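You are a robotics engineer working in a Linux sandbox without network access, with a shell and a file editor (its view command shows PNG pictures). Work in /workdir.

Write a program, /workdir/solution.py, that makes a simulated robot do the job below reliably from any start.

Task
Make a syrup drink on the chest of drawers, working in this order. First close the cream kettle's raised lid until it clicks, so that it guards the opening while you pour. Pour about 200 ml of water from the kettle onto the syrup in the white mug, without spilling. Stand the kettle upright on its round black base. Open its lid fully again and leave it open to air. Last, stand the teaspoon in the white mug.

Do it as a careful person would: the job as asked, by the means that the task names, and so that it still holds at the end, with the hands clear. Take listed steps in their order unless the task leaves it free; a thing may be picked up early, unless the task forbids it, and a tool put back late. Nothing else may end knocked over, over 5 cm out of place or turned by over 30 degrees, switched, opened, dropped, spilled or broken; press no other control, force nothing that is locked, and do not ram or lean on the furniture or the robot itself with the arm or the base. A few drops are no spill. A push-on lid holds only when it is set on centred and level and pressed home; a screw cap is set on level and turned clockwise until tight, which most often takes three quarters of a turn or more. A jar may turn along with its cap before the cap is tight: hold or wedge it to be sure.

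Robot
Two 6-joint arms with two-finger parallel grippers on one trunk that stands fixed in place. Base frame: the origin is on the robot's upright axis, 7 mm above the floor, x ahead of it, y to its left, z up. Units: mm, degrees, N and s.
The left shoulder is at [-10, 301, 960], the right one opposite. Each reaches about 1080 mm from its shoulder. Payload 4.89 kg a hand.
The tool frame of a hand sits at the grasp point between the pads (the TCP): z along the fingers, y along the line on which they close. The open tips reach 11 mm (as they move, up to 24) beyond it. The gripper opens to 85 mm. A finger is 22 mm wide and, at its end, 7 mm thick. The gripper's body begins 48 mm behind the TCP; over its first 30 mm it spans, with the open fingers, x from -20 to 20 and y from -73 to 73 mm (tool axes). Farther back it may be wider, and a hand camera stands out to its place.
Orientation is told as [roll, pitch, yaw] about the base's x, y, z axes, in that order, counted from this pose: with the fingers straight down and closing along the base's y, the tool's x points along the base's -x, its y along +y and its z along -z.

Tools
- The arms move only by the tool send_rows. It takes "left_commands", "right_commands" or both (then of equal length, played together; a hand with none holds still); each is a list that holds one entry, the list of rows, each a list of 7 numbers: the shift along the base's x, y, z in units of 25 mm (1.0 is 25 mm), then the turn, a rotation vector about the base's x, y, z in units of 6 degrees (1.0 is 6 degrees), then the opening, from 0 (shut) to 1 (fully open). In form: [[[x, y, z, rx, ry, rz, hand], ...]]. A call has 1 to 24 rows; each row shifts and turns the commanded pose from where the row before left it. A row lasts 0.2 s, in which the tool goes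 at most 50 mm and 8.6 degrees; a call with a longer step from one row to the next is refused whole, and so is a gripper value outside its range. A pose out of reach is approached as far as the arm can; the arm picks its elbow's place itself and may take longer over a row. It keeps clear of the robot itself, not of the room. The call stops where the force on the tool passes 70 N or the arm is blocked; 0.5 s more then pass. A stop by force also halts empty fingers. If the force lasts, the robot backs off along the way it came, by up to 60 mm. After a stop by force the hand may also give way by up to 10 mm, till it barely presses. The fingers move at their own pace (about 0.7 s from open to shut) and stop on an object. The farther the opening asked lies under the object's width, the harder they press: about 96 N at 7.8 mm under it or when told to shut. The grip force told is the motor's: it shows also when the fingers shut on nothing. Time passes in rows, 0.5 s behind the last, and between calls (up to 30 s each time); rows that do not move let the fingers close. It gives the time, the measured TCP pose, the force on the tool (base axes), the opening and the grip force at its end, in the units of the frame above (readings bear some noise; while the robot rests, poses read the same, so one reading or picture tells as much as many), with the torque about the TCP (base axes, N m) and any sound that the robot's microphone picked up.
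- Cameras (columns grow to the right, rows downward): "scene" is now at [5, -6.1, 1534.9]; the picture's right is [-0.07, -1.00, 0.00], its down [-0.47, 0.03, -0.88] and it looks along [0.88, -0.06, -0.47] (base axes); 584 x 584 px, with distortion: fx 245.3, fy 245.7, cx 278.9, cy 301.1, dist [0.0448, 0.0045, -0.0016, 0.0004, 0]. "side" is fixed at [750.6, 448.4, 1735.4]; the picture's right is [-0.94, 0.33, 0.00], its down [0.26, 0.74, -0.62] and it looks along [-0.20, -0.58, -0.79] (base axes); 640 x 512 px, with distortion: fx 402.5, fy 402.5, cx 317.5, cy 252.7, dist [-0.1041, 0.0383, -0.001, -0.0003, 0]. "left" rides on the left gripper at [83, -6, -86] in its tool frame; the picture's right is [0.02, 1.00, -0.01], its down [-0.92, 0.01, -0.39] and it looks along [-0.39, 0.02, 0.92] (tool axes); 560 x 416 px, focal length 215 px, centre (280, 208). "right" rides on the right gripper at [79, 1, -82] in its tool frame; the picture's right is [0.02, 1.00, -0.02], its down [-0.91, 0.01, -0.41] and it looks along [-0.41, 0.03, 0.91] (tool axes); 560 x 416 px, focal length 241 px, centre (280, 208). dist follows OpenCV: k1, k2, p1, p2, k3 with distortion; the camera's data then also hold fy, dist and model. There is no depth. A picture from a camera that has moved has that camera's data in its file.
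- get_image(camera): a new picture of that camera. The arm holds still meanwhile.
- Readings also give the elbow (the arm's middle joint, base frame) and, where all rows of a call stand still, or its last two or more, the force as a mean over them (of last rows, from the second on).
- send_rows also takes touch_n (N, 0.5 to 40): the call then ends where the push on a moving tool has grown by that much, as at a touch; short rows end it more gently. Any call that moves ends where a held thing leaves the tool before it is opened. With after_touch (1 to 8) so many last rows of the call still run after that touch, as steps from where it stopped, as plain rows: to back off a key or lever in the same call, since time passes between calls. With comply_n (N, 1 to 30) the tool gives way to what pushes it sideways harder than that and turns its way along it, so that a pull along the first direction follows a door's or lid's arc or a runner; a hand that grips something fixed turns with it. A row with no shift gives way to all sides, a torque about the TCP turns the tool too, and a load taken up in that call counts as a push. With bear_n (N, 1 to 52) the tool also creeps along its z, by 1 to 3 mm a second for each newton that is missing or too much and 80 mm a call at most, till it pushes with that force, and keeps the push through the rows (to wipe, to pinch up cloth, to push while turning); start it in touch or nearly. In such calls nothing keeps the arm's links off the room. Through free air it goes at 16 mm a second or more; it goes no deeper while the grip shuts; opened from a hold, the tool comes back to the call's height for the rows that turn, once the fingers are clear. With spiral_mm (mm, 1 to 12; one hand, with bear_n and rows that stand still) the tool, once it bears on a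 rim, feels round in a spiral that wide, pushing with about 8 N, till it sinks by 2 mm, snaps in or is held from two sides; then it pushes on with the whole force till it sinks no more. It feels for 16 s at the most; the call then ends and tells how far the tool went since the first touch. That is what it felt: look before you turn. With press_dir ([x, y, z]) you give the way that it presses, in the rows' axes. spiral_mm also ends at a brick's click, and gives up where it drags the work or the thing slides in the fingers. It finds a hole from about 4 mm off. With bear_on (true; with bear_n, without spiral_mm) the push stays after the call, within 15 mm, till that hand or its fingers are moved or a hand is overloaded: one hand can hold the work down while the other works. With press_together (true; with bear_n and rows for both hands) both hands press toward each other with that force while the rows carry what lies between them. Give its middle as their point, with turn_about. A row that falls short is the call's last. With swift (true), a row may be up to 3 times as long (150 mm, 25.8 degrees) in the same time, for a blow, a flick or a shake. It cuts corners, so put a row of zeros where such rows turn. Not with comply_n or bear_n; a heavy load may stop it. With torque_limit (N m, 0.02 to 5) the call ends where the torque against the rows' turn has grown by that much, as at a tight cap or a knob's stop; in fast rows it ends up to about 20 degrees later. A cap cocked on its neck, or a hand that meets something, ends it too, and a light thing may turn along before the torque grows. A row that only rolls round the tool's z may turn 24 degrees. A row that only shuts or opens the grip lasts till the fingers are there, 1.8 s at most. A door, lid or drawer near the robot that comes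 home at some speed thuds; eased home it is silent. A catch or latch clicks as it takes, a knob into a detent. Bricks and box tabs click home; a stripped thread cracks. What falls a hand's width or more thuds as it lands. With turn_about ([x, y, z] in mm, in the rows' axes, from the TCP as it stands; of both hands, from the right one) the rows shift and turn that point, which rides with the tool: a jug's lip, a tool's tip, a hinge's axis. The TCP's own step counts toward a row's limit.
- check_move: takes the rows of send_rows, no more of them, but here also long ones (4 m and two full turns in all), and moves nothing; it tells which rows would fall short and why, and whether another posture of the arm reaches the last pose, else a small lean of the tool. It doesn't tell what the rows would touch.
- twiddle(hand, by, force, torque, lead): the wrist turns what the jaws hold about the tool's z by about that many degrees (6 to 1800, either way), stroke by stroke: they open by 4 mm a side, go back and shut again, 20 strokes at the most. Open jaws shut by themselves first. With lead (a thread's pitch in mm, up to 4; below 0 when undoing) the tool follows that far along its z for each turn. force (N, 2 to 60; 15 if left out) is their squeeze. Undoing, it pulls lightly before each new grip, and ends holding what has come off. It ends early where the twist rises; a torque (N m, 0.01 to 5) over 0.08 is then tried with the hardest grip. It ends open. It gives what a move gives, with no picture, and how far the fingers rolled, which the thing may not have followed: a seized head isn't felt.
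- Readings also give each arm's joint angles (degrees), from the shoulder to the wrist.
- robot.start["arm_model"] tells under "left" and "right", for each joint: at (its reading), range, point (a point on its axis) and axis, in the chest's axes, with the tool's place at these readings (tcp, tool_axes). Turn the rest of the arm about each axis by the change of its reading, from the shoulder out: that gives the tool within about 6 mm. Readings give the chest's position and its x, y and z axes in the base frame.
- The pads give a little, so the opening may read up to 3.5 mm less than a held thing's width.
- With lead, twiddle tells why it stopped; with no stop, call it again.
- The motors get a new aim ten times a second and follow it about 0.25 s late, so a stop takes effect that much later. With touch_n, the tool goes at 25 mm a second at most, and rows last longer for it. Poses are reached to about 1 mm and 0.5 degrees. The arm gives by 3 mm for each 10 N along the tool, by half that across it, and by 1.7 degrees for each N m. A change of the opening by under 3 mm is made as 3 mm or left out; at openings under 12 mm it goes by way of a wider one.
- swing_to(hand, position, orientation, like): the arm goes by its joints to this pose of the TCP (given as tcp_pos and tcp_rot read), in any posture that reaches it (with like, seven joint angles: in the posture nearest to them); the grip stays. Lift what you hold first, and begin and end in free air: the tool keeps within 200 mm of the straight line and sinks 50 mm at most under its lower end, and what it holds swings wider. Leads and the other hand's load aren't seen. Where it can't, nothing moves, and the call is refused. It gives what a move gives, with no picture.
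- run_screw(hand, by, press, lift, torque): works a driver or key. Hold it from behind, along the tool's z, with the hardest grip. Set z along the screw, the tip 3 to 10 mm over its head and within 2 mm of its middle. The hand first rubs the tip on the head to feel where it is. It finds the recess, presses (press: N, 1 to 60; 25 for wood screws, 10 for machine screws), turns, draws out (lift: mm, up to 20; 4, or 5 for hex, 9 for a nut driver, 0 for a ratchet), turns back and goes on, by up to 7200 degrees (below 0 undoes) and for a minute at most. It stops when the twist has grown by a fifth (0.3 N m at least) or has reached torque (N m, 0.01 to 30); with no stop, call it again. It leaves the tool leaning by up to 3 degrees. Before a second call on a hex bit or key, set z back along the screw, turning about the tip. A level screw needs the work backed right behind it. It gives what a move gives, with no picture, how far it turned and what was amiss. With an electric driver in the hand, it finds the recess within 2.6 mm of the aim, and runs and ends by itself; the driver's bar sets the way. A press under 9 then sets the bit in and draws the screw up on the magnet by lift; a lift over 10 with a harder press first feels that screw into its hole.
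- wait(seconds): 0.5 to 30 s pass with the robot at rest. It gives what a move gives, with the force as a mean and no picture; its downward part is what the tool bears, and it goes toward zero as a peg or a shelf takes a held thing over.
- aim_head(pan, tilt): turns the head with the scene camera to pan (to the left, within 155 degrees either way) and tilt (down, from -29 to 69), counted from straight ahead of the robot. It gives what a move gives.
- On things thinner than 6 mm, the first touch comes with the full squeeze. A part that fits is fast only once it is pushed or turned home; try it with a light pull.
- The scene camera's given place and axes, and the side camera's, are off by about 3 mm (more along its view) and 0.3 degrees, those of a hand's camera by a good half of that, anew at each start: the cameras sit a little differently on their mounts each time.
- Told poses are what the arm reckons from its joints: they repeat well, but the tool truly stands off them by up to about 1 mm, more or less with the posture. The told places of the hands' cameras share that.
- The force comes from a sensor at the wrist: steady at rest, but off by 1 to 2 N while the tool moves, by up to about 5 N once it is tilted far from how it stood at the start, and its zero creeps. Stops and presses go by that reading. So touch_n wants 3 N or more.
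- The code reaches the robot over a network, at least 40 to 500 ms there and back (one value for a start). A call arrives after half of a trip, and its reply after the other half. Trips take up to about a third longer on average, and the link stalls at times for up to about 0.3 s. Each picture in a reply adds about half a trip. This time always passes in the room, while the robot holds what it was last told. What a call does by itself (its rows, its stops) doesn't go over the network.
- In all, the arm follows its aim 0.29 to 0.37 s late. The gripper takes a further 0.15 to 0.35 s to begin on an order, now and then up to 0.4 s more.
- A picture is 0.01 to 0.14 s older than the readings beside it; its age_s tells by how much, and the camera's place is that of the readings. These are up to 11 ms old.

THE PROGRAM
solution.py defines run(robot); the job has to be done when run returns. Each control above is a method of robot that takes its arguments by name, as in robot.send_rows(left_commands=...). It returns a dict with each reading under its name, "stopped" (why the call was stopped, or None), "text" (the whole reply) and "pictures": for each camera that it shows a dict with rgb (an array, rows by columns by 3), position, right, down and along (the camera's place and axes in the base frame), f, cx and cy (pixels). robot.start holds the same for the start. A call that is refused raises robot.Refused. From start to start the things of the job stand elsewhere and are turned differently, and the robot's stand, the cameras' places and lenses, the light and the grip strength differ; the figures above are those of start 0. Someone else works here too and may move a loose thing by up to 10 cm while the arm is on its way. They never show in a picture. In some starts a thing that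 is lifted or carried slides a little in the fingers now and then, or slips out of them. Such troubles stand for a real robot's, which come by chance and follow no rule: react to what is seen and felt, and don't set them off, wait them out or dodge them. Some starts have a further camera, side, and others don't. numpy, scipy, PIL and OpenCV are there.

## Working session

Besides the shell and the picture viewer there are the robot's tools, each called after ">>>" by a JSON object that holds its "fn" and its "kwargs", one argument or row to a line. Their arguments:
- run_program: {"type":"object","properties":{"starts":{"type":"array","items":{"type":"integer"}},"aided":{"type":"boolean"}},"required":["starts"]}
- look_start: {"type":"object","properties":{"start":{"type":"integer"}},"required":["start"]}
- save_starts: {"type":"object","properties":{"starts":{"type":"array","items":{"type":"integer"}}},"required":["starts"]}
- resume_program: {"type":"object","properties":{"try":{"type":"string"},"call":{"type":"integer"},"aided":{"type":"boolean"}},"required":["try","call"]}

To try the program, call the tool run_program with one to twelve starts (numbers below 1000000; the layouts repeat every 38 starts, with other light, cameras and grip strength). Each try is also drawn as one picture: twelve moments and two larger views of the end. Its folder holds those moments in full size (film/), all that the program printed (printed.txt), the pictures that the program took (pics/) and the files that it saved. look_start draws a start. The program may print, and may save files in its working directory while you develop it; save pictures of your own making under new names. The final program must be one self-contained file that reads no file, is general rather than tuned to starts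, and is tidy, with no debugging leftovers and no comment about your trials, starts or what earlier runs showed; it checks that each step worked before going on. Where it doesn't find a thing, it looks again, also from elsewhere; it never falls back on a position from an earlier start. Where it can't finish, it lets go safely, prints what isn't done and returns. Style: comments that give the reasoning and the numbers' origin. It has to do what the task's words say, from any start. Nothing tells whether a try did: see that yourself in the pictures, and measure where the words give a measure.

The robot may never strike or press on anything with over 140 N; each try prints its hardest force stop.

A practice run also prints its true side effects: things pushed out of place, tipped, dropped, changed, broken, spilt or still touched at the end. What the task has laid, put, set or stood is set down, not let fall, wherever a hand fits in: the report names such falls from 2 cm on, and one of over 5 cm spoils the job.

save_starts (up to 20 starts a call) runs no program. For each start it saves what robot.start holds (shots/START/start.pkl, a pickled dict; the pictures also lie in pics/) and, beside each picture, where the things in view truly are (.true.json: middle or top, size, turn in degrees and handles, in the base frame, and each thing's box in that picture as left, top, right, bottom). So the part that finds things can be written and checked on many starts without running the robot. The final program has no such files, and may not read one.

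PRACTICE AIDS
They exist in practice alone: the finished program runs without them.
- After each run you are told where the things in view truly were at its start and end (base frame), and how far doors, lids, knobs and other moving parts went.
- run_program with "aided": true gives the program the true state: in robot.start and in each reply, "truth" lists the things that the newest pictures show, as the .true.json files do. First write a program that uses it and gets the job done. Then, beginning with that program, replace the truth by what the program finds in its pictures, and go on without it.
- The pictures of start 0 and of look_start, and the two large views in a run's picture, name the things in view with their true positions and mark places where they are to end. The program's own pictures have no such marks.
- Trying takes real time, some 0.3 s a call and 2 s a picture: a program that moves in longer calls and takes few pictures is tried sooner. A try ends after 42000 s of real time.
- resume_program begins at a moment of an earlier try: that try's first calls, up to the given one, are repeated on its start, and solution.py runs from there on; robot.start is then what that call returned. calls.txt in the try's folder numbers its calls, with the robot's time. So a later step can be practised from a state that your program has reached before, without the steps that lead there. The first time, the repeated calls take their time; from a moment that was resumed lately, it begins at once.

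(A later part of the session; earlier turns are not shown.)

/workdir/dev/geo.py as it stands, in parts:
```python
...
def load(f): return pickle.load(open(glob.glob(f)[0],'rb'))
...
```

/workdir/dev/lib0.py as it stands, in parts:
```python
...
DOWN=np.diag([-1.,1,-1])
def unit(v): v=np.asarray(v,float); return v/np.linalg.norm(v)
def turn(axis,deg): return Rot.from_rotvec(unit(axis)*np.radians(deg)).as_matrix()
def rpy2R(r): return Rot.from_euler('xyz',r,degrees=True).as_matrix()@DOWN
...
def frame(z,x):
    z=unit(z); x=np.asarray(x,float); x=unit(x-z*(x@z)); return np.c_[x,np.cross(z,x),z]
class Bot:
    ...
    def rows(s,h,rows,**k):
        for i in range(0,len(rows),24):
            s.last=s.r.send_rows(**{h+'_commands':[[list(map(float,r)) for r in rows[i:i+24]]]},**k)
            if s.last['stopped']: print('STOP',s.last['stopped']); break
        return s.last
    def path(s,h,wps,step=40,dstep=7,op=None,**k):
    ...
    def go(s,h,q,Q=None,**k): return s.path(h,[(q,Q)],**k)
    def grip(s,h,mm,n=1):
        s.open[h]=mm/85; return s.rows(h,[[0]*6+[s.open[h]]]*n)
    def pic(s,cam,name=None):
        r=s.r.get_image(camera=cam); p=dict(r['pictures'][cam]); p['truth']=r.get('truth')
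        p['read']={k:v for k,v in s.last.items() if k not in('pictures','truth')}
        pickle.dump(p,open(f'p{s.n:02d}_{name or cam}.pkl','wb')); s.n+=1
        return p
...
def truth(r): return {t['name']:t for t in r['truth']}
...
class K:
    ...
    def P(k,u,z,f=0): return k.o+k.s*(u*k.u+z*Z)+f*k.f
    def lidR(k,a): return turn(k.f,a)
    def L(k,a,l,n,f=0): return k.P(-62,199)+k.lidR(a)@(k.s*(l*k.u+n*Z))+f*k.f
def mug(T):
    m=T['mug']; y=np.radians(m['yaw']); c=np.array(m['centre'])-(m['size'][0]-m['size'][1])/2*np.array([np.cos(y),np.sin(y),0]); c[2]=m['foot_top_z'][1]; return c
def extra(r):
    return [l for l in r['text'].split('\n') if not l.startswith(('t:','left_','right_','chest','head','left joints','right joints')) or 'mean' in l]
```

>>> {"fn": "run_program", "kwargs": {
  "starts": [0,2,37],
  "aided": true
}}

```text
start 0: the program ran to its end; ended at 66 s after 46 calls; force stops 0; side effects: kettle lid is still touched; kettle does not stay where it was left; picture: runs/006_start0/film.png
truly, at the start (base frame, mm): kettle lid middle [755.0, -349.0, 1036.0], turned to 82.0 degrees (shut 0.0, open 82.0); kettle middle [757.0, -328.0, 881.0], turned -97.0 degrees; mug middle [827.0, -72.0, 817.0], turned 98.0 degrees; kettle base middle [760.0, -297.0, 782.0], turned -97.0 degrees; teaspoon middle [830.0, 129.0, 778.0], turned -89.0 degrees
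truly, at the end (base frame, mm): kettle lid middle [762.0, -301.0, 986.0], turned to 0.0 degrees (shut 0.0, open 82.0); kettle middle [758.0, -325.0, 887.0], turned -96.0 degrees; mug middle [827.0, -72.0, 817.0], turned 98.0 degrees; kettle base middle [760.0, -297.0, 782.0], turned -97.0 degrees; teaspoon middle [830.0, 129.0, 778.0], turned -89.0 degrees; lid middle [914.0, -421.0, 975.0], turned -103.0 degrees; kettle switch middle [662.0, -337.0, 813.0], turned to 0.0 degrees (shut 0.0, open 14.0); water bottle middle [914.0, -421.0, 874.0], turned -103.0 degrees; kettle base plug middle [1033.0, -210.0, 985.0], turned -97.0 degrees; kettle base cord middle [961.0, -224.0, 814.0]; flask cup middle [992.0, 5.0, 996.0], turned -47.0 degrees; vacuum flask middle [992.0, 5.0, 894.0], turned -47.0 degrees; top chest drawer middle [756.0, -109.0, 653.0], slid to 0.0 (shut 0.0, open 334.0)
truly, parts that move: kettle lid turns from 0 (shut) to 82 (open) degrees: 82 at the start, -0 to 82 on the way, 0 at the end; kettle switch turns from 0 (shut) to 14 (open) degrees: 0 at the start, 0 to 0 on the way, 0 at the end; top chest drawer slides from 0 (shut) to 334 (open) mm: 0 at the start, 0 to 0 on the way, 0 at the end
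9.5, -286.8, 1035.7] F [-0.1, 0.1, 10.8] [-0.03, -0.21, 0.02] 0.0 85.2 [] 2.4 [[757.0, -329.0, 882.0], 0, -96.0]
p 41.4 [759.4, -286.7, 1035.5] F [0.3, 0.2, 12.9] [-0.04, -0.18, 0.01] 0.0 85.7 [] 2.2 [[757.0, -329.0, 882.0], 0, -96.0]
p 42.5 [759.2, -286.9, 1035.4] F [0.1, 0.1, 14.6] [-0.04, -0.24, 0.01] 0.0 86.3 [] 2.1 [[757.0, -329.0, 882.0], 0, -96.0]
p 43.8 [759.2, -286.8, 1035.3] F [0.4, 0.1, 16.3] [-0.06, -0.23, -0.01] 0.0 85.5 [] 2.0 [[757.0, -329.0, 882.0], 0, -96.0]
p 45.0 [759.1, -286.8, 1035.1] F [0.3, -0.1, 18.2] [-0.04, -0.27, 0.03] 0.0 85.5 [] 1.9 [[757.0, -329.0, 882.0], 0, -96.0]
p 46.1 [759.1, -286.7, 1035.0] F [0.1, 0.0, 20.1] [-0.05, -0.26, 0.01] 0.0 85.4 [] 1.8 [[757.0, -329.0, 882.0], 0, -96.0]
p 47.3 [759.4, -285.8, 1033.0] F [0.5, 1.6, 18.5] [0.0, -0.26, 0.0] 0.0 85.9 ['heard: click'] 0.1 [[757.0, -329.0, 882.0], 0, -96.0]
['stopped', 'text', 't', 'chest position', 'chest axes', 'head pan, tilt', 'heard', 'truth', 'pictures'] click
in 52.1 [753.5, -283.9, 1015.0] F [-1.3, 0.6, -0.8] [-0.03, -0.23, 0.01] 50.4 0.1 [] -0.0 [[757.0, -329.0, 882.0], 0, -96.0]
grip 54.0 [753.3, -283.6, 1015.0] F [-1.55, 1.24, -0.41] [-0.09, -0.5, -0.02] 21.9 95.8 [] 0.0 [[757.0, -329.0, 882.0], 0, -96.0]
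pull 55.6 [753.2, -283.5, 1015.0] F [-2.6, 1.3, -3.2] [0.08, -0.27, -0.15] 21.9 95.4 [] 0.0 [[757.0, -329.0, 882.0], 0, -96.0]
pull 56.8 [753.4, -283.6, 1015.1] F [-2.6, 1.1, -7.8] [0.01, -0.28, -0.06] 21.9 95.9 [] 0.0 [[757.0, -329.0, 882.0], 0, -96.0]
pull 57.9 [754.0, -284.3, 1015.4] F [-2.3, 0.2, -10.9] [-0.01, -0.15, -0.18] 21.9 95.2 [] 0.1 [[757.0, -329.0, 882.0], 0, -96.0]
pull 59.1 [754.3, -284.2, 1015.5] F [-2.3, -0.4, -12.1] [0.0, -0.15, -0.15] 21.9 95.4 [] 0.1 [[757.0, -329.0, 882.0], 0, -96.0]
pull 60.3 [754.4, -283.6, 1016.5] F [-1.2, 1.2, -13.6] [0.56, -0.19, 0.0] 21.9 95.3 [] 0.1 [[758.0, -327.0, 882.0], 1, -96.0]
pull 61.4 [754.5, -284.0, 1017.9] F [-1.5, 0.4, -13.8] [0.29, -0.16, -0.02] 21.9 95.6 [] 0.0 [[758.0, -327.0, 884.0], 1, -96.0]
pull 62.6 [754.7, -284.3, 1018.8] F [-1.6, 1.4, -13.4] [0.82, -0.19, 0.03] 21.9 95.5 [] 0.1 [[758.0, -327.0, 884.0], 1, -96.0]
pull 63.7 [754.9, -284.3, 1019.6] F [-1.2, 1.5, -14.1] [0.4, -0.24, -0.05] 21.9 95.8 [] 0.1 [[758.0, -326.0, 885.0], 1, -96.0]
pull 64.9 [754.2, -283.6, 1021.0] F [-1.2, 0.5, -14.4] [-0.14, -0.2, -0.11] 21.9 96.1 [] 0.1 [[758.0, -325.0, 886.0], 1, -96.0]
pull 66.0 [754.6, -284.4, 1021.8] F [-1.1, 0.7, -14.3] [-0.07, -0.12, -0.14] 21.9 95.9 [] 0.1 [[758.0, -325.0, 887.0], 2, -96.0]

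start 2: the program ran to its end; ended at 46 s after 39 calls; force stops 0; side effects: kettle lid is still touched; picture: runs/006_start2/film.png
truly, at the start (base frame, mm): kettle lid middle [742.0, -316.0, 1060.0], turned to 82.0 degrees (shut 0.0, open 82.0); kettle middle [744.0, -295.0, 905.0], turned -96.0 degrees; mug middle [747.0, -41.0, 839.0], turned -76.0 degrees; kettle base middle [747.0, -264.0, 804.0], turned -96.0 degrees; teaspoon middle [825.0, 252.0, 800.0], turned -68.0 degrees
truly, at the end (base frame, mm): kettle lid middle [748.0, -266.0, 1011.0], turned to 4.0 degrees (shut 0.0, open 82.0); kettle middle [744.0, -298.0, 909.0], turned -96.0 degrees; mug middle [747.0, -41.0, 839.0], turned -76.0 degrees; kettle base middle [747.0, -264.0, 804.0], turned -96.0 degrees; teaspoon middle [825.0, 252.0, 800.0], turned -68.0 degrees; kettle switch middle [646.0, -314.0, 836.0], turned to 0.0 degrees (shut 0.0, open 14.0); lid middle [947.0, -375.0, 999.0], turned -134.0 degrees; kettle base plug middle [1020.0, -170.0, 1009.0], turned -96.0 degrees; flask cup middle [910.0, -19.0, 1021.0], turned -110.0 degrees; water bottle middle [947.0, -375.0, 897.0], turned -134.0 degrees; kettle base cord middle [948.0, -186.0, 836.0]; vacuum flask middle [910.0, -19.0, 917.0], turned -110.0 degrees; top chest drawer middle [739.0, -74.0, 674.0], slid to 0.0 (shut 0.0, open 337.0)
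truly, parts that move: kettle lid turns from 0 (shut) to 82 (open) degrees: 82 at the start, -0 to 82 on the way, 4 at the end; kettle switch turns from 0 (shut) to 14 (open) degrees: 0 at the start, 0 to 0 on the way, 0 at the end; top chest drawer slides from 0 (shut) to 337 (open) mm: 0 at the start, 0 to 0 on the way, 0 at the end
07, -0.2, -0.08] 0.0 45.4 ['stopped in row 10 (right hand): the forc'] 2.6 [[744.0, -295.0, 905.0], 0, -96.0]
p 26.1 [745.6, -253.0, 1060.7] F [0.1, 0.6, 2.0] [-0.09, -0.21, -0.09] 0.0 44.1 [] 2.5 [[744.0, -295.0, 905.0], 0, -96.0]
p 27.0 [745.6, -252.9, 1060.4] F [0.8, 0.6, 3.7] [-0.07, -0.14, -0.09] 0.0 46.0 [] 2.3 [[744.0, -295.0, 905.0], 0, -96.0]
p 27.9 [745.6, -252.6, 1060.0] F [0.7, 0.6, 5.1] [-0.06, -0.19, -0.07] 0.0 45.8 [] 2.0 [[744.0, -295.0, 905.0], 0, -96.0]
p 28.8 [745.7, -252.4, 1058.8] F [0.3, 1.5, 5.6] [-0.03, -0.24, -0.07] 0.0 45.6 [] 1.3 [[744.0, -295.0, 905.0], 0, -96.0]
p 29.7 [745.7, -252.3, 1058.3] F [0.4, 2.7, 6.3] [0.05, -0.24, -0.05] 0.0 46.2 [] 0.9 [[744.0, -295.0, 905.0], 0, -96.0]
p 30.6 [745.7, -252.0, 1058.0] F [0.5, 2.8, 6.5] [0.03, -0.19, -0.05] 0.0 46.3 ['heard: click'] 0.6 [[744.0, -295.0, 905.0], 0, -96.0]
['stopped', 'text', 't', 'chest position', 'chest axes', 'head pan, tilt', 'heard', 'truth', 'pictures'] click
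in 34.5 [739.6, -250.8, 1039.2] F [-1.1, 1.9, -1.6] [-0.13, -0.37, -0.25] 50.5 0.0 [] -0.0 [[744.0, -295.0, 905.0], 0, -96.0]
grip 36.6 [739.6, -250.5, 1039.1] F [-1.23, 2.66, -1.6] [-0.11, -0.39, -0.28] 23.2 55.6 [] 0.0 [[744.0, -295.0, 905.0], 0, -96.0]
pull 37.6 [739.6, -250.6, 1039.2] F [-1.8, 2.4, -4.1] [-0.11, -0.4, -0.19] 23.2 55.7 [] 0.0 [[744.0, -295.0, 905.0], 0, -96.0]
pull 38.5 [739.7, -250.6, 1039.3] F [-2.2, 2.2, -8.3] [-0.06, -0.41, -0.27] 23.2 56.0 [] 0.1 [[744.0, -295.0, 905.0], 0, -96.0]
pull 39.4 [739.9, -250.6, 1039.4] F [-2.2, 2.4, -9.3] [-0.06, -0.35, -0.34] 23.2 55.9 [] 0.1 [[744.0, -295.0, 905.0], 0, -96.0]
pull 40.3 [740.1, -251.1, 1039.6] F [-1.1, 1.4, -13.1] [0.06, -0.37, -0.29] 23.2 55.5 [] 0.2 [[744.0, -295.0, 905.0], 0, -96.0]
pull 41.2 [739.8, -250.3, 1042.9] F [-1.1, 3.6, -10.6] [0.83, -0.52, -0.25] 23.2 56.0 [] 2.3 [[744.0, -294.0, 905.0], 0, -96.0]
pull 42.1 [740.0, -250.5, 1042.7] F [-1.0, 3.4, -10.6] [0.87, -0.44, -0.23] 23.2 55.7 [] 2.2 [[744.0, -294.0, 905.0], 0, -96.0]
pull 43.0 [739.9, -250.3, 1043.2] F [-1.3, 3.4, -11.4] [0.81, -0.45, -0.23] 23.2 55.7 [] 2.5 [[744.0, -295.0, 906.0], 1, -96.0]
pull 43.9 [740.5, -250.3, 1044.2] F [-1.4, 2.9, -12.3] [0.71, -0.29, -0.17] 23.2 55.9 [] 2.9 [[744.0, -296.0, 907.0], 1, -96.0]
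pull 44.8 [740.4, -250.8, 1044.7] F [-1.1, 3.2, -12.5] [0.65, -0.36, -0.24] 23.2 55.7 [] 3.1 [[744.0, -297.0, 907.0], 2, -96.0]
pull 45.7 [740.2, -250.2, 1047.1] F [-1.4, 2.9, -12.5] [0.64, -0.41, -0.25] 23.2 55.8 [] 4.0 [[744.0, -298.0, 909.0], 2, -96.0]

start 37: the program ran to its end; ended at 50 s after 44 calls; force stops 0; side effects: kettle lid is still touched; picture: runs/006_start37/film.png
truly, at the start (base frame, mm): kettle lid middle [820.0, -159.0, 1098.0], turned to 82.0 degrees (shut 0.0, open 82.0); kettle middle [818.0, -137.0, 936.0], turned -86.0 degrees; mug middle [871.0, 123.0, 868.0], turned 178.0 degrees; kettle base middle [816.0, -105.0, 832.0], turned -86.0 degrees; teaspoon middle [756.0, 382.0, 827.0], turned 15.0 degrees
truly, at the end (base frame, mm): kettle lid middle [818.0, -109.0, 1045.0], turned to 0.1 degrees (shut 0.0, open 82.0); kettle middle [819.0, -136.0, 942.0], turned -86.0 degrees; mug middle [871.0, 123.0, 868.0], turned 178.0 degrees; kettle base middle [816.0, -105.0, 832.0], turned -86.0 degrees; teaspoon middle [756.0, 382.0, 827.0], turned 15.0 degrees; kettle switch middle [722.0, -166.0, 865.0], turned to 0.0 degrees (shut 0.0, open 14.0); lid middle [983.0, -261.0, 1034.0], turned -73.0 degrees; kettle base plug middle [1081.0, 36.0, 1044.0], turned -86.0 degrees; water bottle middle [983.0, -261.0, 929.0], turned -73.0 degrees; kettle base cord middle [1009.0, 8.0, 865.0]; flask cup middle [985.0, 259.0, 1056.0], turned -143.0 degrees; tumbler middle [683.0, 209.0, 867.0], turned -83.0 degrees; vacuum flask middle [985.0, 259.0, 949.0], turned -143.0 degrees; top chest drawer middle [776.0, 89.0, 697.0], slid to 0.0 (shut 0.0, open 350.0)
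truly, parts that move: kettle lid turns from 0 (shut) to 82 (open) degrees: 82 at the start, -0 to 82 on the way, 0.1 at the end; kettle switch turns from 0 (shut) to 14 (open) degrees: 0 at the start, 0 to 0 on the way, 0 at the end; top chest drawer slides from 0 (shut) to 350 (open) mm: 0 at the start, 0 to 0 on the way, 0 at the end
.0, -137.0, 936.0], 0, -86.0]
p 30.3 [812.1, -94.4, 1096.0] F [1.6, 0.6, 9.4] [-0.04, 0.03, -0.06] 0.0 71.0 [] 2.2 [[818.0, -137.0, 936.0], 0, -86.0]
p 31.2 [812.1, -94.4, 1096.0] F [1.6, 0.4, 9.1] [-0.01, 0.02, -0.04] 0.0 71.0 [] 2.2 [[818.0, -137.0, 936.0], 0, -86.0]
p 32.0 [812.0, -94.3, 1095.8] F [2.1, 0.5, 10.7] [-0.03, 0.04, -0.04] 0.0 70.8 [] 2.1 [[818.0, -137.0, 936.0], 0, -86.0]
p 32.9 [812.0, -94.3, 1095.6] F [1.9, 0.3, 12.0] [-0.01, -0.02, -0.04] 0.0 70.7 [] 2.0 [[818.0, -137.0, 936.0], 0, -86.0]
p 33.8 [811.9, -94.2, 1095.4] F [2.2, 0.5, 13.5] [-0.03, -0.04, -0.05] 0.0 70.6 [] 1.9 [[818.0, -137.0, 936.0], 0, -86.0]
p 34.7 [811.9, -94.2, 1095.3] F [2.6, 0.6, 15.6] [-0.04, 0.0, -0.05] 0.0 70.8 [] 1.8 [[818.0, -137.0, 936.0], 0, -86.0]
p 35.6 [811.8, -93.5, 1093.3] F [2.9, 1.7, 14.7] [0.03, 0.0, -0.04] 0.0 70.4 ['heard: click'] 0.4 [[818.0, -137.0, 936.0], 0, -86.0]
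['stopped', 'text', 't', 'chest position', 'chest axes', 'head pan, tilt', 'heard', 'truth', 'pictures'] click
in 39.7 [805.9, -92.7, 1074.8] F [1.2, 0.5, -0.1] [-0.06, 0.11, -0.07] 50.0 0.1 [] -0.0 [[818.0, -137.0, 936.0], 0, -86.0]
grip 41.4 [805.5, -91.6, 1074.8] F [0.69, 2.18, -0.07] [-0.08, 0.07, -0.03] 23.2 81.0 [] 0.0 [[817.0, -137.0, 936.0], 0, -86.0]
pull 42.4 [805.8, -91.8, 1075.0] F [-1.2, 2.2, -2.1] [-0.04, 0.05, -0.1] 23.2 80.3 [] 0.0 [[818.0, -137.0, 936.0], 0, -86.0]
pull 43.3 [806.1, -92.3, 1075.3] F [-0.6, 2.0, -5.3] [0.05, 0.03, -0.07] 23.2 80.3 [] 0.0 [[818.0, -137.0, 936.0], 0, -86.0]
pull 44.2 [807.0, -92.6, 1075.4] F [-0.5, 0.2, -9.8] [0.16, 0.12, -0.07] 23.2 81.2 [] 0.1 [[818.0, -137.0, 936.0], 0, -86.0]
pull 45.1 [807.2, -92.7, 1075.5] F [-0.1, 0.1, -10.9] [0.13, 0.21, -0.12] 23.2 81.0 [] 0.1 [[818.0, -137.0, 936.0], 0, -86.0]
pull 45.9 [807.6, -92.5, 1076.5] F [0.6, 0.5, -13.3] [0.31, 0.16, -0.07] 23.2 81.2 [] 0.1 [[819.0, -136.0, 937.0], 1, -86.0]
pull 46.8 [807.7, -92.5, 1077.4] F [0.7, 0.6, -13.1] [0.3, 0.21, -0.08] 23.2 80.6 [] 0.1 [[819.0, -136.0, 938.0], 1, -86.0]
pull 47.7 [807.8, -92.5, 1078.2] F [0.0, 0.1, -13.3] [0.34, 0.13, -0.04] 23.2 80.9 [] 0.1 [[819.0, -136.0, 939.0], 1, -86.0]
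pull 48.6 [807.3, -92.3, 1079.7] F [0.9, 0.2, -13.5] [0.33, 0.19, -0.04] 23.2 80.9 [] 0.1 [[819.0, -136.0, 940.0], 1, -86.0]
pull 49.5 [807.6, -92.2, 1080.5] F [0.9, -0.1, -13.7] [0.37, 0.17, -0.01] 23.2 81.2 [] 0.1 [[819.0, -136.0, 941.0], 1, -86.0]
pull 50.4 [807.7, -92.2, 1081.2] F [0.9, -0.2, -13.1] [0.38, 0.24, 0.0] 23.2 81.2 [] 0.1 [[819.0, -136.0, 942.0], 1, -86.0]
```

```bash
cd /workdir; for R in $(ls -d runs/* | tail -3); do echo $R; cut -c1-190 $R/printed.txt; done
```

```text
runs/006_start0
pre 12.2 [701.0, -400.8, 1061.4] F [-2.7, 0.1, -1.0] [0.15, -0.18, -0.12] 50.4 0.0 [] 82.0 [[757.0, -328.0, 881.0], 0, -97.0]
in 14.4 [741.7, -380.0, 1057.8] F [-2.3, 0.0, -1.2] [0.14, -0.19, -0.08] 50.4 0.1 [] 82.0 [[757.0, -328.0, 881.0], 0, -97.0]
grip 16.9 [741.6, -380.1, 1057.0] F [-2.87, 0.87, -1.2] [0.2, -0.17, -0.12] 23.1 17.9 [] 81.6 [[757.0, -328.0, 882.0], 0, -97.0]
down 20.7 [752.8, -287.4, 1023.0] F [-0.5, 2.9, -2.7] [0.18, -0.39, 0.07] 23.1 18.0 [] 4.9 [[757.0, -329.0, 882.0], 0, -96.0]
off 24.5 [719.9, -282.7, 1041.6] F [-1.5, 0.8, -1.0] [-0.01, -0.25, -0.04] 45.3 1.0 [] 3.0 [[757.0, -329.0, 882.0], 0, -96.0]
STOP stopped in row 10 (right hand): the force on the tool changed by as much as was asked; the commanded pose now lies on the row's line, as far along as the tool got
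touch 31.6 [759.6, -287.4, 1036.5] F [-0.6, 0.3, 1.0] [-0.04, -0.16, 0.01] 0.0 76.7 ['stopped in row 10 (right hand): the forc'] 2.9 [[757.0, -329.0, 882.0], 0, -96.0]
p 33.3 [759.5, -287.4, 1036.4] F [-0.1, 0.4, 1.9] [-0.02, -0.17, 0.01] 0.0 75.8 [] 2.8 [[757.0, -329.0, 882.0], 0, -96.0]
p 34.5 [759.5, -287.3, 1036.2] F [-0.5, 0.3, 3.6] [-0.01, -0.19, 0.02] 0.0 85.5 [] 2.8 [[757.0, -329.0, 882.0], 0, -96.0]
p 35.6 [759.5, -287.3, 1036.0] F [-0.6, 0.4, 5.3] [-0.04, -0.22, 0.01] 0.0 85.6 [] 2.7 [[757.0, -329.0, 882.0], 0, -96.0]
p 36.7 [759.5, -286.9, 1036.0] F [-0.4, 0.4, 7.1] [-0.05, -0.2, 0.01] 0.0 85.7 [] 2.6 [[757.0, -329.0, 882.0], 0, -96.0]
p 37.9 [759.5, -286.9, 1035.8] F [-0.2, 0.2, 8.9] [-0.04, -0.19, 0.01] 0.0 85.9 [] 2.5 [[757.0, -329.0, 882.0], 0, -96.0]
p 39.0 [759.5, -286.8, 1035.7] F [0.0, 0.3, 10.9] [-0.04, -0.19, 0.0] 0.0 86.1 [] 2.4 [[757.0, -329.0, 882.0], 0, -96.0]
p 40.2 [759.5, -286.8, 1035.7] F [-0.1, 0.1, 10.8] [-0.03, -0.21, 0.02] 0.0 85.2 [] 2.4 [[757.0, -329.0, 882.0], 0, -96.0]
p 41.4 [759.4, -286.7, 1035.5] F [0.3, 0.2, 12.9] [-0.04, -0.18, 0.01] 0.0 85.7 [] 2.2 [[757.0, -329.0, 882.0], 0, -96.0]
p 42.5 [759.2, -286.9, 1035.4] F [0.1, 0.1, 14.6] [-0.04, -0.24, 0.01] 0.0 86.3 [] 2.1 [[757.0, -329.0, 882.0], 0, -96.0]
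p 43.8 [759.2, -286.8, 1035.3] F [0.4, 0.1, 16.3] [-0.06, -0.23, -0.01] 0.0 85.5 [] 2.0 [[757.0, -329.0, 882.0], 0, -96.0]
p 45.0 [759.1, -286.8, 1035.1] F [0.3, -0.1, 18.2] [-0.04, -0.27, 0.03] 0.0 85.5 [] 1.9 [[757.0, -329.0, 882.0], 0, -96.0]
p 46.1 [759.1, -286.7, 1035.0] F [0.1, 0.0, 20.1] [-0.05, -0.26, 0.01] 0.0 85.4 [] 1.8 [[757.0, -329.0, 882.0], 0, -96.0]
p 47.3 [759.4, -285.8, 1033.0] F [0.5, 1.6, 18.5] [0.0, -0.26, 0.0] 0.0 85.9 ['heard: click'] 0.1 [[757.0, -329.0, 882.0], 0, -96.0]
['stopped', 'text', 't', 'chest position', 'chest axes', 'head pan, tilt', 'heard', 'truth', 'pictures'] click
in 52.1 [753.5, -283.9, 1015.0] F [-1.3, 0.6, -0.8] [-0.03, -0.23, 0.01] 50.4 0.1 [] -0.0 [[757.0, -329.0, 882.0], 0, -96.0]
grip 54.0 [753.3, -283.6, 1015.0] F [-1.55, 1.24, -0.41] [-0.09, -0.5, -0.02] 21.9 95.8 [] 0.0 [[757.0, -329.0, 882.0], 0, -96.0]
pull 55.6 [753.2, -283.5, 1015.0] F [-2.6, 1.3, -3.2] [0.08, -0.27, -0.15] 21.9 95.4 [] 0.0 [[757.0, -329.0, 882.0], 0, -96.0]
pull 56.8 [753.4, -283.6, 1015.1] F [-2.6, 1.1, -7.8] [0.01, -0.28, -0.06] 21.9 95.9 [] 0.0 [[757.0, -329.0, 882.0], 0, -96.0]
pull 57.9 [754.0, -284.3, 1015.4] F [-2.3, 0.2, -10.9] [-0.01, -0.15, -0.18] 21.9 95.2 [] 0.1 [[757.0, -329.0, 882.0], 0, -96.0]
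pull 59.1 [754.3, -284.2, 1015.5] F [-2.3, -0.4, -12.1] [0.0, -0.15, -0.15] 21.9 95.4 [] 0.1 [[757.0, -329.0, 882.0], 0, -96.0]
pull 60.3 [754.4, -283.6, 1016.5] F [-1.2, 1.2, -13.6] [0.56, -0.19, 0.0] 21.9 95.3 [] 0.1 [[758.0, -327.0, 882.0], 1, -96.0]
pull 61.4 [754.5, -284.0, 1017.9] F [-1.5, 0.4, -13.8] [0.29, -0.16, -0.02] 21.9 95.6 [] 0.0 [[758.0, -327.0, 884.0], 1, -96.0]
pull 62.6 [754.7, -284.3, 1018.8] F [-1.6, 1.4, -13.4] [0.82, -0.19, 0.03] 21.9 95.5 [] 0.1 [[758.0, -327.0, 884.0], 1, -96.0]
pull 63.7 [754.9, -284.3, 1019.6] F [-1.2, 1.5, -14.1] [0.4, -0.24, -0.05] 21.9 95.8 [] 0.1 [[758.0, -326.0, 885.0], 1, -96.0]
pull 64.9 [754.2, -283.6, 1021.0] F [-1.2, 0.5, -14.4] [-0.14, -0.2, -0.11] 21.9 96.1 [] 0.1 [[758.0, -325.0, 886.0], 1, -96.0]
pull 66.0 [754.6, -284.4, 1021.8] F [-1.1, 0.7, -14.3] [-0.07, -0.12, -0.14] 21.9 95.9 [] 0.1 [[758.0, -325.0, 887.0], 2, -96.0]
runs/006_start2
pre 10.4 [690.5, -368.7, 1084.9] F [-1.4, 3.2, -2.5] [0.31, -0.46, -0.52] 50.5 0.1 [] 82.0 [[744.0, -295.0, 905.0], 0, -96.0]
in 11.8 [729.4, -348.1, 1081.1] F [-1.5, 3.2, -2.6] [0.29, -0.46, -0.52] 50.5 0.0 [] 82.0 [[744.0, -295.0, 905.0], 0, -96.0]
grip 14.0 [729.3, -348.1, 1081.5] F [-1.31, 3.01, -0.7] [0.29, -0.25, -0.52] 23.2 16.4 [] 82.0 [[743.0, -295.0, 905.0], 0, -96.0]
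down 17.2 [738.7, -253.2, 1044.4] F [-1.0, 3.2, 0.1] [-0.18, -0.4, -0.19] 23.2 16.1 [] 3.8 [[744.0, -295.0, 905.0], 0, -96.0]
off 19.4 [707.1, -250.2, 1064.4] F [-0.8, 1.9, -1.9] [-0.08, -0.38, -0.27] 45.3 0.2 [] 2.9 [[744.0, -295.0, 905.0], 0, -96.0]
STOP stopped in row 10 (right hand): the force on the tool changed by as much as was asked; the commanded pose now lies on the row's line, as far along as the tool got
touch 25.1 [745.6, -253.0, 1060.8] F [0.3, 0.3, 1.0] [-0.07, -0.2, -0.08] 0.0 45.4 ['stopped in row 10 (right hand): the forc'] 2.6 [[744.0, -295.0, 905.0], 0, -96.0]
p 26.1 [745.6, -253.0, 1060.7] F [0.1, 0.6, 2.0] [-0.09, -0.21, -0.09] 0.0 44.1 [] 2.5 [[744.0, -295.0, 905.0], 0, -96.0]
p 27.0 [745.6, -252.9, 1060.4] F [0.8, 0.6, 3.7] [-0.07, -0.14, -0.09] 0.0 46.0 [] 2.3 [[744.0, -295.0, 905.0], 0, -96.0]
p 27.9 [745.6, -252.6, 1060.0] F [0.7, 0.6, 5.1] [-0.06, -0.19, -0.07] 0.0 45.8 [] 2.0 [[744.0, -295.0, 905.0], 0, -96.0]
p 28.8 [745.7, -252.4, 1058.8] F [0.3, 1.5, 5.6] [-0.03, -0.24, -0.07] 0.0 45.6 [] 1.3 [[744.0, -295.0, 905.0], 0, -96.0]
p 29.7 [745.7, -252.3, 1058.3] F [0.4, 2.7, 6.3] [0.05, -0.24, -0.05] 0.0 46.2 [] 0.9 [[744.0, -295.0, 905.0], 0, -96.0]
p 30.6 [745.7, -252.0, 1058.0] F [0.5, 2.8, 6.5] [0.03, -0.19, -0.05] 0.0 46.3 ['heard: click'] 0.6 [[744.0, -295.0, 905.0], 0, -96.0]
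['stopped', 'text', 't', 'chest position', 'chest axes', 'head pan, tilt', 'heard', 'truth', 'pictures'] click
in 34.5 [739.6, -250.8, 1039.2] F [-1.1, 1.9, -1.6] [-0.13, -0.37, -0.25] 50.5 0.0 [] -0.0 [[744.0, -295.0, 905.0], 0, -96.0]
grip 36.6 [739.6, -250.5, 1039.1] F [-1.23, 2.66, -1.6] [-0.11, -0.39, -0.28] 23.2 55.6 [] 0.0 [[744.0, -295.0, 905.0], 0, -96.0]
pull 37.6 [739.6, -250.6, 1039.2] F [-1.8, 2.4, -4.1] [-0.11, -0.4, -0.19] 23.2 55.7 [] 0.0 [[744.0, -295.0, 905.0], 0, -96.0]
pull 38.5 [739.7, -250.6, 1039.3] F [-2.2, 2.2, -8.3] [-0.06, -0.41, -0.27] 23.2 56.0 [] 0.1 [[744.0, -295.0, 905.0], 0, -96.0]
pull 39.4 [739.9, -250.6, 1039.4] F [-2.2, 2.4, -9.3] [-0.06, -0.35, -0.34] 23.2 55.9 [] 0.1 [[744.0, -295.0, 905.0], 0, -96.0]
pull 40.3 [740.1, -251.1, 1039.6] F [-1.1, 1.4, -13.1] [0.06, -0.37, -0.29] 23.2 55.5 [] 0.2 [[744.0, -295.0, 905.0], 0, -96.0]
pull 41.2 [739.8, -250.3, 1042.9] F [-1.1, 3.6, -10.6] [0.83, -0.52, -0.25] 23.2 56.0 [] 2.3 [[744.0, -294.0, 905.0], 0, -96.0]
pull 42.1 [740.0, -250.5, 1042.7] F [-1.0, 3.4, -10.6] [0.87, -0.44, -0.23] 23.2 55.7 [] 2.2 [[744.0, -294.0, 905.0], 0, -96.0]
pull 43.0 [739.9, -250.3, 1043.2] F [-1.3, 3.4, -11.4] [0.81, -0.45, -0.23] 23.2 55.7 [] 2.5 [[744.0, -295.0, 906.0], 1, -96.0]
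pull 43.9 [740.5, -250.3, 1044.2] F [-1.4, 2.9, -12.3] [0.71, -0.29, -0.17] 23.2 55.9 [] 2.9 [[744.0, -296.0, 907.0], 1, -96.0]
pull 44.8 [740.4, -250.8, 1044.7] F [-1.1, 3.2, -12.5] [0.65, -0.36, -0.24] 23.2 55.7 [] 3.1 [[744.0, -297.0, 907.0], 2, -96.0]
pull 45.7 [740.2, -250.2, 1047.1] F [-1.4, 2.9, -12.5] [0.64, -0.41, -0.25] 23.2 55.8 [] 4.0 [[744.0, -298.0, 909.0], 2, -96.0]
runs/006_start37
pre 10.9 [778.0, -220.8, 1122.7] F [0.3, 1.7, 1.2] [-0.18, 0.1, -0.16] 50.4 0.1 [] 82.0 [[818.0, -137.0, 936.0], 0, -86.0]
in 12.3 [812.8, -193.0, 1119.9] F [0.5, 1.4, 1.1] [-0.16, 0.1, -0.11] 50.4 0.0 [] 82.0 [[818.0, -137.0, 936.0], 0, -86.0]
grip 13.8 [812.8, -192.9, 1119.4] F [0.16, 1.94, 0.93] [-0.19, 0.14, -0.17] 24.4 23.6 [] 81.5 [[818.0, -137.0, 936.0], 0, -86.0]
down 17.0 [806.1, -95.1, 1082.2] F [4.9, 1.5, 1.7] [-0.13, 0.09, 0.05] 24.4 23.3 [] 4.6 [[818.0, -137.0, 936.0], 0, -86.0]
off 19.8 [773.0, -98.6, 1102.1] F [1.7, 0.0, 0.0] [-0.02, 0.17, 0.0] 45.2 0.2 [] 2.8 [[818.0, -137.0, 936.0], 0, -86.0]
STOP stopped in row 10 (right hand): the force on the tool changed by as much as was asked; the commanded pose now lies on the row's line, as far along as the tool got
touch 25.7 [812.3, -94.7, 1096.9] F [0.6, -0.1, 1.0] [-0.02, 0.05, -0.03] 0.0 59.6 ['stopped in row 10 (right hand): the forc'] 2.8 [[818.0, -137.0, 936.0], 0, -86.0]
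p 26.7 [812.3, -94.6, 1096.7] F [0.9, 0.3, 2.3] [-0.01, 0.02, -0.04] 0.0 60.0 [] 2.7 [[818.0, -137.0, 936.0], 0, -86.0]
p 27.6 [812.2, -94.5, 1096.5] F [1.3, 0.6, 4.1] [-0.03, 0.03, -0.05] 0.0 71.2 [] 2.6 [[818.0, -137.0, 936.0], 0, -86.0]
p 28.5 [812.2, -94.5, 1096.3] F [1.3, 0.7, 5.9] [-0.03, 0.0, -0.05] 0.0 71.2 [] 2.5 [[818.0, -137.0, 936.0], 0, -86.0]
p 29.4 [812.1, -94.4, 1096.1] F [1.7, 0.6, 7.5] [-0.03, 0.03, -0.06] 0.0 70.8 [] 2.3 [[818.0, -137.0, 936.0], 0, -86.0]
p 30.3 [812.1, -94.4, 1096.0] F [1.6, 0.6, 9.4] [-0.04, 0.03, -0.06] 0.0 71.0 [] 2.2 [[818.0, -137.0, 936.0], 0, -86.0]
p 31.2 [812.1, -94.4, 1096.0] F [1.6, 0.4, 9.1] [-0.01, 0.02, -0.04] 0.0 71.0 [] 2.2 [[818.0, -137.0, 936.0], 0, -86.0]
p 32.0 [812.0, -94.3, 1095.8] F [2.1, 0.5, 10.7] [-0.03, 0.04, -0.04] 0.0 70.8 [] 2.1 [[818.0, -137.0, 936.0], 0, -86.0]
p 32.9 [812.0, -94.3, 1095.6] F [1.9, 0.3, 12.0] [-0.01, -0.02, -0.04] 0.0 70.7 [] 2.0 [[818.0, -137.0, 936.0], 0, -86.0]
p 33.8 [811.9, -94.2, 1095.4] F [2.2, 0.5, 13.5] [-0.03, -0.04, -0.05] 0.0 70.6 [] 1.9 [[818.0, -137.0, 936.0], 0, -86.0]
p 34.7 [811.9, -94.2, 1095.3] F [2.6, 0.6, 15.6] [-0.04, 0.0, -0.05] 0.0 70.8 [] 1.8 [[818.0, -137.0, 936.0], 0, -86.0]
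p 35.6 [811.8, -93.5, 1093.3] F [2.9, 1.7, 14.7] [0.03, 0.0, -0.04] 0.0 70.4 ['heard: click'] 0.4 [[818.0, -137.0, 936.0], 0, -86.0]
['stopped', 'text', 't', 'chest position', 'chest axes', 'head pan, tilt', 'heard', 'truth', 'pictures'] click
in 39.7 [805.9, -92.7, 1074.8] F [1.2, 0.5, -0.1] [-0.06, 0.11, -0.07] 50.0 0.1 [] -0.0 [[818.0, -137.0, 936.0], 0, -86.0]
grip 41.4 [805.5, -91.6, 1074.8] F [0.69, 2.18, -0.07] [-0.08, 0.07, -0.03] 23.2 81.0 [] 0.0 [[817.0, -137.0, 936.0], 0, -86.0]
pull 42.4 [805.8, -91.8, 1075.0] F [-1.2, 2.2, -2.1] [-0.04, 0.05, -0.1] 23.2 80.3 [] 0.0 [[818.0, -137.0, 936.0], 0, -86.0]
pull 43.3 [806.1, -92.3, 1075.3] F [-0.6, 2.0, -5.3] [0.05, 0.03, -0.07] 23.2 80.3 [] 0.0 [[818.0, -137.0, 936.0], 0, -86.0]
pull 44.2 [807.0, -92.6, 1075.4] F [-0.5, 0.2, -9.8] [0.16, 0.12, -0.07] 23.2 81.2 [] 0.1 [[818.0, -137.0, 936.0], 0, -86.0]
pull 45.1 [807.2, -92.7, 1075.5] F [-0.1, 0.1, -10.9] [0.13, 0.21, -0.12] 23.2 81.0 [] 0.1 [[818.0, -137.0, 936.0], 0, -86.0]
pull 45.9 [807.6, -92.5, 1076.5] F [0.6, 0.5, -13.3] [0.31, 0.16, -0.07] 23.2 81.2 [] 0.1 [[819.0, -136.0, 937.0], 1, -86.0]
pull 46.8 [807.7, -92.5, 1077.4] F [0.7, 0.6, -13.1] [0.3, 0.21, -0.08] 23.2 80.6 [] 0.1 [[819.0, -136.0, 938.0], 1, -86.0]
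pull 47.7 [807.8, -92.5, 1078.2] F [0.0, 0.1, -13.3] [0.34, 0.13, -0.04] 23.2 80.9 [] 0.1 [[819.0, -136.0, 939.0], 1, -86.0]
pull 48.6 [807.3, -92.3, 1079.7] F [0.9, 0.2, -13.5] [0.33, 0.19, -0.04] 23.2 80.9 [] 0.1 [[819.0, -136.0, 940.0], 1, -86.0]
pull 49.5 [807.6, -92.2, 1080.5] F [0.9, -0.1, -13.7] [0.37, 0.17, -0.01] 23.2 81.2 [] 0.1 [[819.0, -136.0, 941.0], 1, -86.0]
pull 50.4 [807.7, -92.2, 1081.2] F [0.9, -0.2, -13.1] [0.38, 0.24, 0.0] 23.2 81.2 [] 0.1 [[819.0, -136.0, 942.0], 1, -86.0]
```

```bash
cd /workdir; cat > dev/kin.py <<'E'
from lib0 import *
def ik(hand,p,R):
    sg=1 if hand=='right' else -1
    B=np.array([60,-420*sg,960.]); z=R[:,2]; W=p-242*z; d=W-B; r=np.hypot(*d[:2])
    az=np.arctan2(d[1],d[0])-sg*np.arcsin(134/r)
    e=np.array([np.cos(az),np.sin(az),0]); a=np.cross(Z,e); n=unit(np.cross(z,a))
    w=W-100*n-B; x,h=w@e,w[2]; D=np.hypot(x,h); L1,L2=425,392.2
    c=(D*D-L1*L1-L2*L2)/(2*L1*L2); q4=np.arccos(np.clip(c,-1,1))
    q2=np.arctan2(x,h)-np.arctan2(L2*np.sin(q4),L1+L2*np.cos(q4))
    q5=q2+q4+np.arctan2(n[2],n@e); q6=np.arccos(sg*z@a); q7=sg*np.arctan2(np.cross(-n,R[:,0])@z,-n@R[:,0])
    return np.degrees([sg*az,q2,0,q4,q5,q6,q7]),D
if __name__=='__main__':
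    import glob
    for f in sorted(glob.glob('../runs/00[356]*/p*.pkl'))[::7]:
        r=pickle.load(open(f,'rb'))['read']
        print(*[ik(h,np.array(r[h+'_tcp_pos']),rpy2R(r[h+'_tcp_rot']))[0]-r[h+'_joint angles'] for h in('left','right')])
E
cd dev; python3 kin.py; cd ..; cat >> dev/lib0.py <<'E'
def log(*a):
    with open('log.txt','a') as f: print(*a,file=f)
E
sed -i "s/print('STOP',s.last\['stopped'\])/log('STOP',s.last['stopped'][:70])/" dev/lib0.py
cat > dev/e5.py <<'E'
def run(robot):
    b=Bot(robot); T=truth(robot.start); k=K(T); M=mug(T)
    def sh(tag,h='right'):
        l=b.last;t=truth(l)
        log(tag,l['t'],l[h+'_tcp_pos'],'F',l[h+'_force'],l[h+'_wrist_torque'],l[h+'_finger_gap'],'FL',l['left_force'],[x[:40] for x in extra(l) if 'mean' not in x and 'stop' not in x],t.get('kettle lid',{}).get('now'),[t['kettle'][a] for a in('centre','tilt','yaw')] if 'kettle' in t else None)
    b.go('left',[600,330,1250]); b.pic('left'); b.go('right',[580,-330,1250]); b.pic('right')
    robot.aim_head(pan=0,tilt=42); b.pic('scene')
    c=np.radians(35); R=frame(k.f*np.cos(c)-Z*np.sin(c),-Z)
    kn=lambda a,back=0:(k.L(a,74.5,24)-k.lidR(a)@R@[4,0,14+back],k.lidR(a)@R)
    b.path('right',[(kn(82,60)[0]+[0,0,30],R),kn(82,45)],op=50)
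    b.go('right',*kn(82),step=15)
    b.grip('right',0,1)
    b.path('right',[kn(a) for a in np.linspace(77,4,12)]); sh('down')
    a=4
    def arc(a0,a1):
        p,Q=kn(a0);p1,Q1=kn(a1); return [*((p1-p)/25),*(Rot.from_matrix(Q1@Q.T).as_rotvec(degrees=True)/6),0]
    for i in range(8):
        b.rows('right',[arc(a,a-1.5)]); a-=1.5; sh(a)
        if 'click' in b.last['text']: break
    b.rows('right',[arc(a,0)]); sh('rel')
    b.grip('right',50); b.go('right',*kn(0,60),step=15); sh('off'); b.pic('right')
    hd=turn(Z,-155)@k.u; c=np.radians(30); RL=frame(hd*np.cos(c)-Z*np.sin(c),-Z)
    H=k.P(63,195,-19)-RL@[11,0,14]
    b.path('left',[(H+[0,0,150]-hd*60,RL),(H+[0,0,12],RL)],op=0); b.pic('left')
    b.rows('left',[[0,0,-2/25,0,0,0,0]]*10,touch_n=4); sh('touch','left'); log(H)
    b.rows('left',[[0,0,-1/25,0,0,0,0]]*5); sh('hold','left'); b.pic('left')
    b.go('right',*kn(0),step=15,op=42); b.grip('right',0,1); sh('grip'); b.pic('right'); b.pic('side')
    a=0
    for i in range(7):
        b.rows('right',[arc(a,a+1)]); a+=1; sh(a)
    b.path('right',[kn(a) for a in np.linspace(10,82,12)]); sh('up')
    b.grip('right',45); sh('let'); b.go('right',*kn(82,45),step=15); sh('off')
    b.path('left',[(H+[0,0,20],RL),(H+[0,0,150]-hd*60,RL)]); sh('loff')
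    b.path('right',[(kn(82,100)[0]+[0,0,60],R)])
    s=T['teaspoon']; y=np.radians(s['yaw']); d=np.array([np.cos(y),np.sin(y),0]); S=np.array(s['centre']); S[2]=k.table
    b.path('left',[(S+[-20,0,330],DOWN)],op=85); b.pic('left'); b.go('left',S+[-60,0,130],DOWN); b.pic('left')
    RS=frame(-Z,-np.cross(d,Z)*np.sign(np.cross(d,Z)[0]))
    b.go('left',S+[0,0,130]+RS[:,0]*60,RS); b.pic('left')
E
cat dev/lib0.py dev/e5.py > solution.py
```

```text
[ 0.   -0.05  0.    0.03  0.04 -0.02  0.  ] [ 0.04 -0.06  0.    0.07  0.02  0.    0.04]
[-0.03 -0.07  0.    0.06 -0.    0.   -0.03] [-0.01 -0.01  0.   -0.07 -0.06  0.03  0.05]
[ 0.03 -0.08  0.    0.06 -0.01 -0.07 -0.07] [-0.03 -0.07  0.    0.08 -0.02 -0.02  0.02]
[-0.04  0.    0.   -0.04 -0.03  0.03 -0.04] [-0.03 -0.02  0.   -0.06 -0.14 -0.05  0.03]
[ 0.05 -0.01  0.   -0.03 -0.03  0.03 -0.05] [-0.03  0.03  0.    0.08  0.06 -0.11 -0.08]
[ 0.    0.09  0.   -0.03 -0.09  0.03 -0.1 ] [-0.02 -0.08  0.    0.01 -0.17 -0.06  0.07]
[-0.08 -0.06  0.    0.03 -0.04  0.   -0.08] [ 0.04 -0.08  0.    0.1   0.04 -0.   -0.06]
[-0.04 -0.02  0.    0.06  0.03  0.   -0.04] [ 0.05 -0.08  0.    0.05  0.06  0.01  0.05]
[ 0.02 -0.04  0.    0.06  0.02  0.    0.02] [-0.03 -0.08  0.    0.05  0.05  0.01 -0.03]
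```

>>> {"fn": "run_program", "kwargs": {
  "starts": [0,1,37],
  "aided": true
}}

```text
start 0: the program ran to its end; ended at 72 s after 45 calls; force stops 0; side effects: none; picture: runs/007_start0/film.png
truly, at the start (base frame, mm): kettle lid middle [755.0, -349.0, 1036.0], turned to 82.0 degrees (shut 0.0, open 82.0); kettle middle [757.0, -328.0, 881.0], turned -97.0 degrees; mug middle [827.0, -72.0, 817.0], turned 98.0 degrees; kettle base middle [760.0, -297.0, 782.0], turned -97.0 degrees; teaspoon middle [830.0, 129.0, 778.0], turned -89.0 degrees
truly, at the end (base frame, mm): kettle lid middle [754.0, -350.0, 1036.0], turned to 81.9 degrees (shut 0.0, open 82.0); kettle middle [756.0, -329.0, 882.0], turned -97.0 degrees; mug middle [827.0, -72.0, 817.0], turned 98.0 degrees; kettle base middle [760.0, -297.0, 782.0], turned -97.0 degrees; teaspoon middle [830.0, 129.0, 778.0], turned -89.0 degrees; tumbler middle [716.0, 117.0, 816.0], turned -88.0 degrees; lid middle [947.0, 186.0, 875.0], turned -55.0 degrees; tea tin middle [947.0, 186.0, 826.0], turned -55.0 degrees; vacuum flask middle [992.0, 5.0, 894.0], turned -47.0 degrees; flask cup middle [992.0, 5.0, 996.0], turned -47.0 degrees; lid middle [914.0, -421.0, 975.0], turned -103.0 degrees; kettle switch middle [660.0, -341.0, 808.0], turned to 0.0 degrees (shut 0.0, open 14.0); top chest drawer middle [756.0, -109.0, 653.0], slid to 0.0 (shut 0.0, open 334.0); water bottle middle [914.0, -421.0, 874.0], turned -103.0 degrees; kettle base cord middle [961.0, -224.0, 814.0]; kettle base plug middle [1033.0, -210.0, 985.0], turned -97.0 degrees
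truly, parts that move: kettle lid turns from 0 (shut) to 82 (open) degrees: 82 at the start, -0 to 82 on the way, 81.9 at the end; kettle switch turns from 0 (shut) to 14 (open) degrees: 0 at the start, 0 to 0 on the way, 0 at the end; top chest drawer slides from 0 (shut) to 334 (open) mm: 0 at the start, 0 to 0 on the way, 0 at the end

start 1: the program ran to its end; ended at 79 s after 45 calls; force stops 0; side effects: none; picture: runs/007_start1/film.png
truly, at the start (base frame, mm): kettle lid middle [806.0, -152.0, 1097.0], turned to 82.0 degrees (shut 0.0, open 82.0); kettle middle [804.0, -130.0, 936.0], turned -87.0 degrees; mug middle [769.0, 132.0, 869.0], turned -88.0 degrees; kettle base middle [803.0, -98.0, 832.0], turned -87.0 degrees; teaspoon middle [709.0, 431.0, 828.0], turned -148.0 degrees
truly, at the end (base frame, mm): kettle lid middle [807.0, -152.0, 1097.0], turned to 81.9 degrees (shut 0.0, open 82.0); kettle middle [805.0, -130.0, 936.0], turned -87.0 degrees; mug middle [769.0, 132.0, 869.0], turned -88.0 degrees; kettle base middle [803.0, -98.0, 832.0], turned -87.0 degrees; teaspoon middle [709.0, 431.0, 828.0], turned -148.0 degrees; tumbler middle [682.0, 293.0, 867.0], turned -111.0 degrees; lid middle [929.0, 421.0, 930.0], turned -100.0 degrees; tea tin middle [929.0, 421.0, 878.0], turned -100.0 degrees; lid middle [959.0, -222.0, 1034.0], turned -69.0 degrees; kettle switch middle [708.0, -159.0, 859.0], turned to 0.0 degrees (shut 0.0, open 14.0); water bottle middle [959.0, -222.0, 929.0], turned -69.0 degrees; vacuum flask middle [983.0, 218.0, 949.0], turned -135.0 degrees; flask cup middle [983.0, 218.0, 1056.0], turned -135.0 degrees
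truly, parts that move: kettle lid turns from 0 (shut) to 82 (open) degrees: 82 at the start, -0 to 82 on the way, 81.9 at the end; kettle switch turns from 0 (shut) to 14 (open) degrees: 0 at the start, 0 to 0 on the way, 0 at the end; top chest drawer slides from 0 (shut) to 348 (open) mm: 0 at the start, 0 to 0 on the way, 0 at the end

start 37: the program ran to its end; ended at 62 s after 45 calls; force stops 0; side effects: none; picture: runs/007_start37/film.png
truly, at the start (base frame, mm): kettle lid middle [820.0, -159.0, 1098.0], turned to 82.0 degrees (shut 0.0, open 82.0); kettle middle [818.0, -137.0, 936.0], turned -86.0 degrees; mug middle [871.0, 123.0, 868.0], turned 178.0 degrees; kettle base middle [816.0, -105.0, 832.0], turned -86.0 degrees; teaspoon middle [756.0, 382.0, 827.0], turned 15.0 degrees
truly, at the end (base frame, mm): kettle lid middle [821.0, -159.0, 1098.0], turned to 81.8 degrees (shut 0.0, open 82.0); kettle middle [819.0, -137.0, 936.0], turned -86.0 degrees; mug middle [871.0, 123.0, 868.0], turned 178.0 degrees; kettle base middle [816.0, -105.0, 832.0], turned -86.0 degrees; teaspoon middle [756.0, 382.0, 827.0], turned 15.0 degrees; lid middle [922.0, 371.0, 929.0], turned -69.0 degrees; tea tin middle [922.0, 371.0, 878.0], turned -69.0 degrees; tumbler middle [683.0, 209.0, 867.0], turned -83.0 degrees; lid middle [983.0, -261.0, 1034.0], turned -73.0 degrees; vacuum flask middle [985.0, 259.0, 949.0], turned -143.0 degrees; flask cup middle [985.0, 259.0, 1056.0], turned -143.0 degrees; kettle switch middle [722.0, -169.0, 859.0], turned to 0.0 degrees (shut 0.0, open 14.0); water bottle middle [983.0, -261.0, 929.0], turned -73.0 degrees; top chest drawer middle [776.0, 89.0, 697.0], slid to 0.0 (shut 0.0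, open 350.0)
truly, parts that move: kettle lid turns from 0 (shut) to 82 (open) degrees: 82 at the start, -0 to 82 on the way, 81.8 at the end; kettle switch turns from 0 (shut) to 14 (open) degrees: 0 at the start, 0 to 0 on the way, 0 at the end; top chest drawer slides from 0 (shut) to 350 (open) mm: 0 at the start, 0 to 0 on the way, 0 at the end
```

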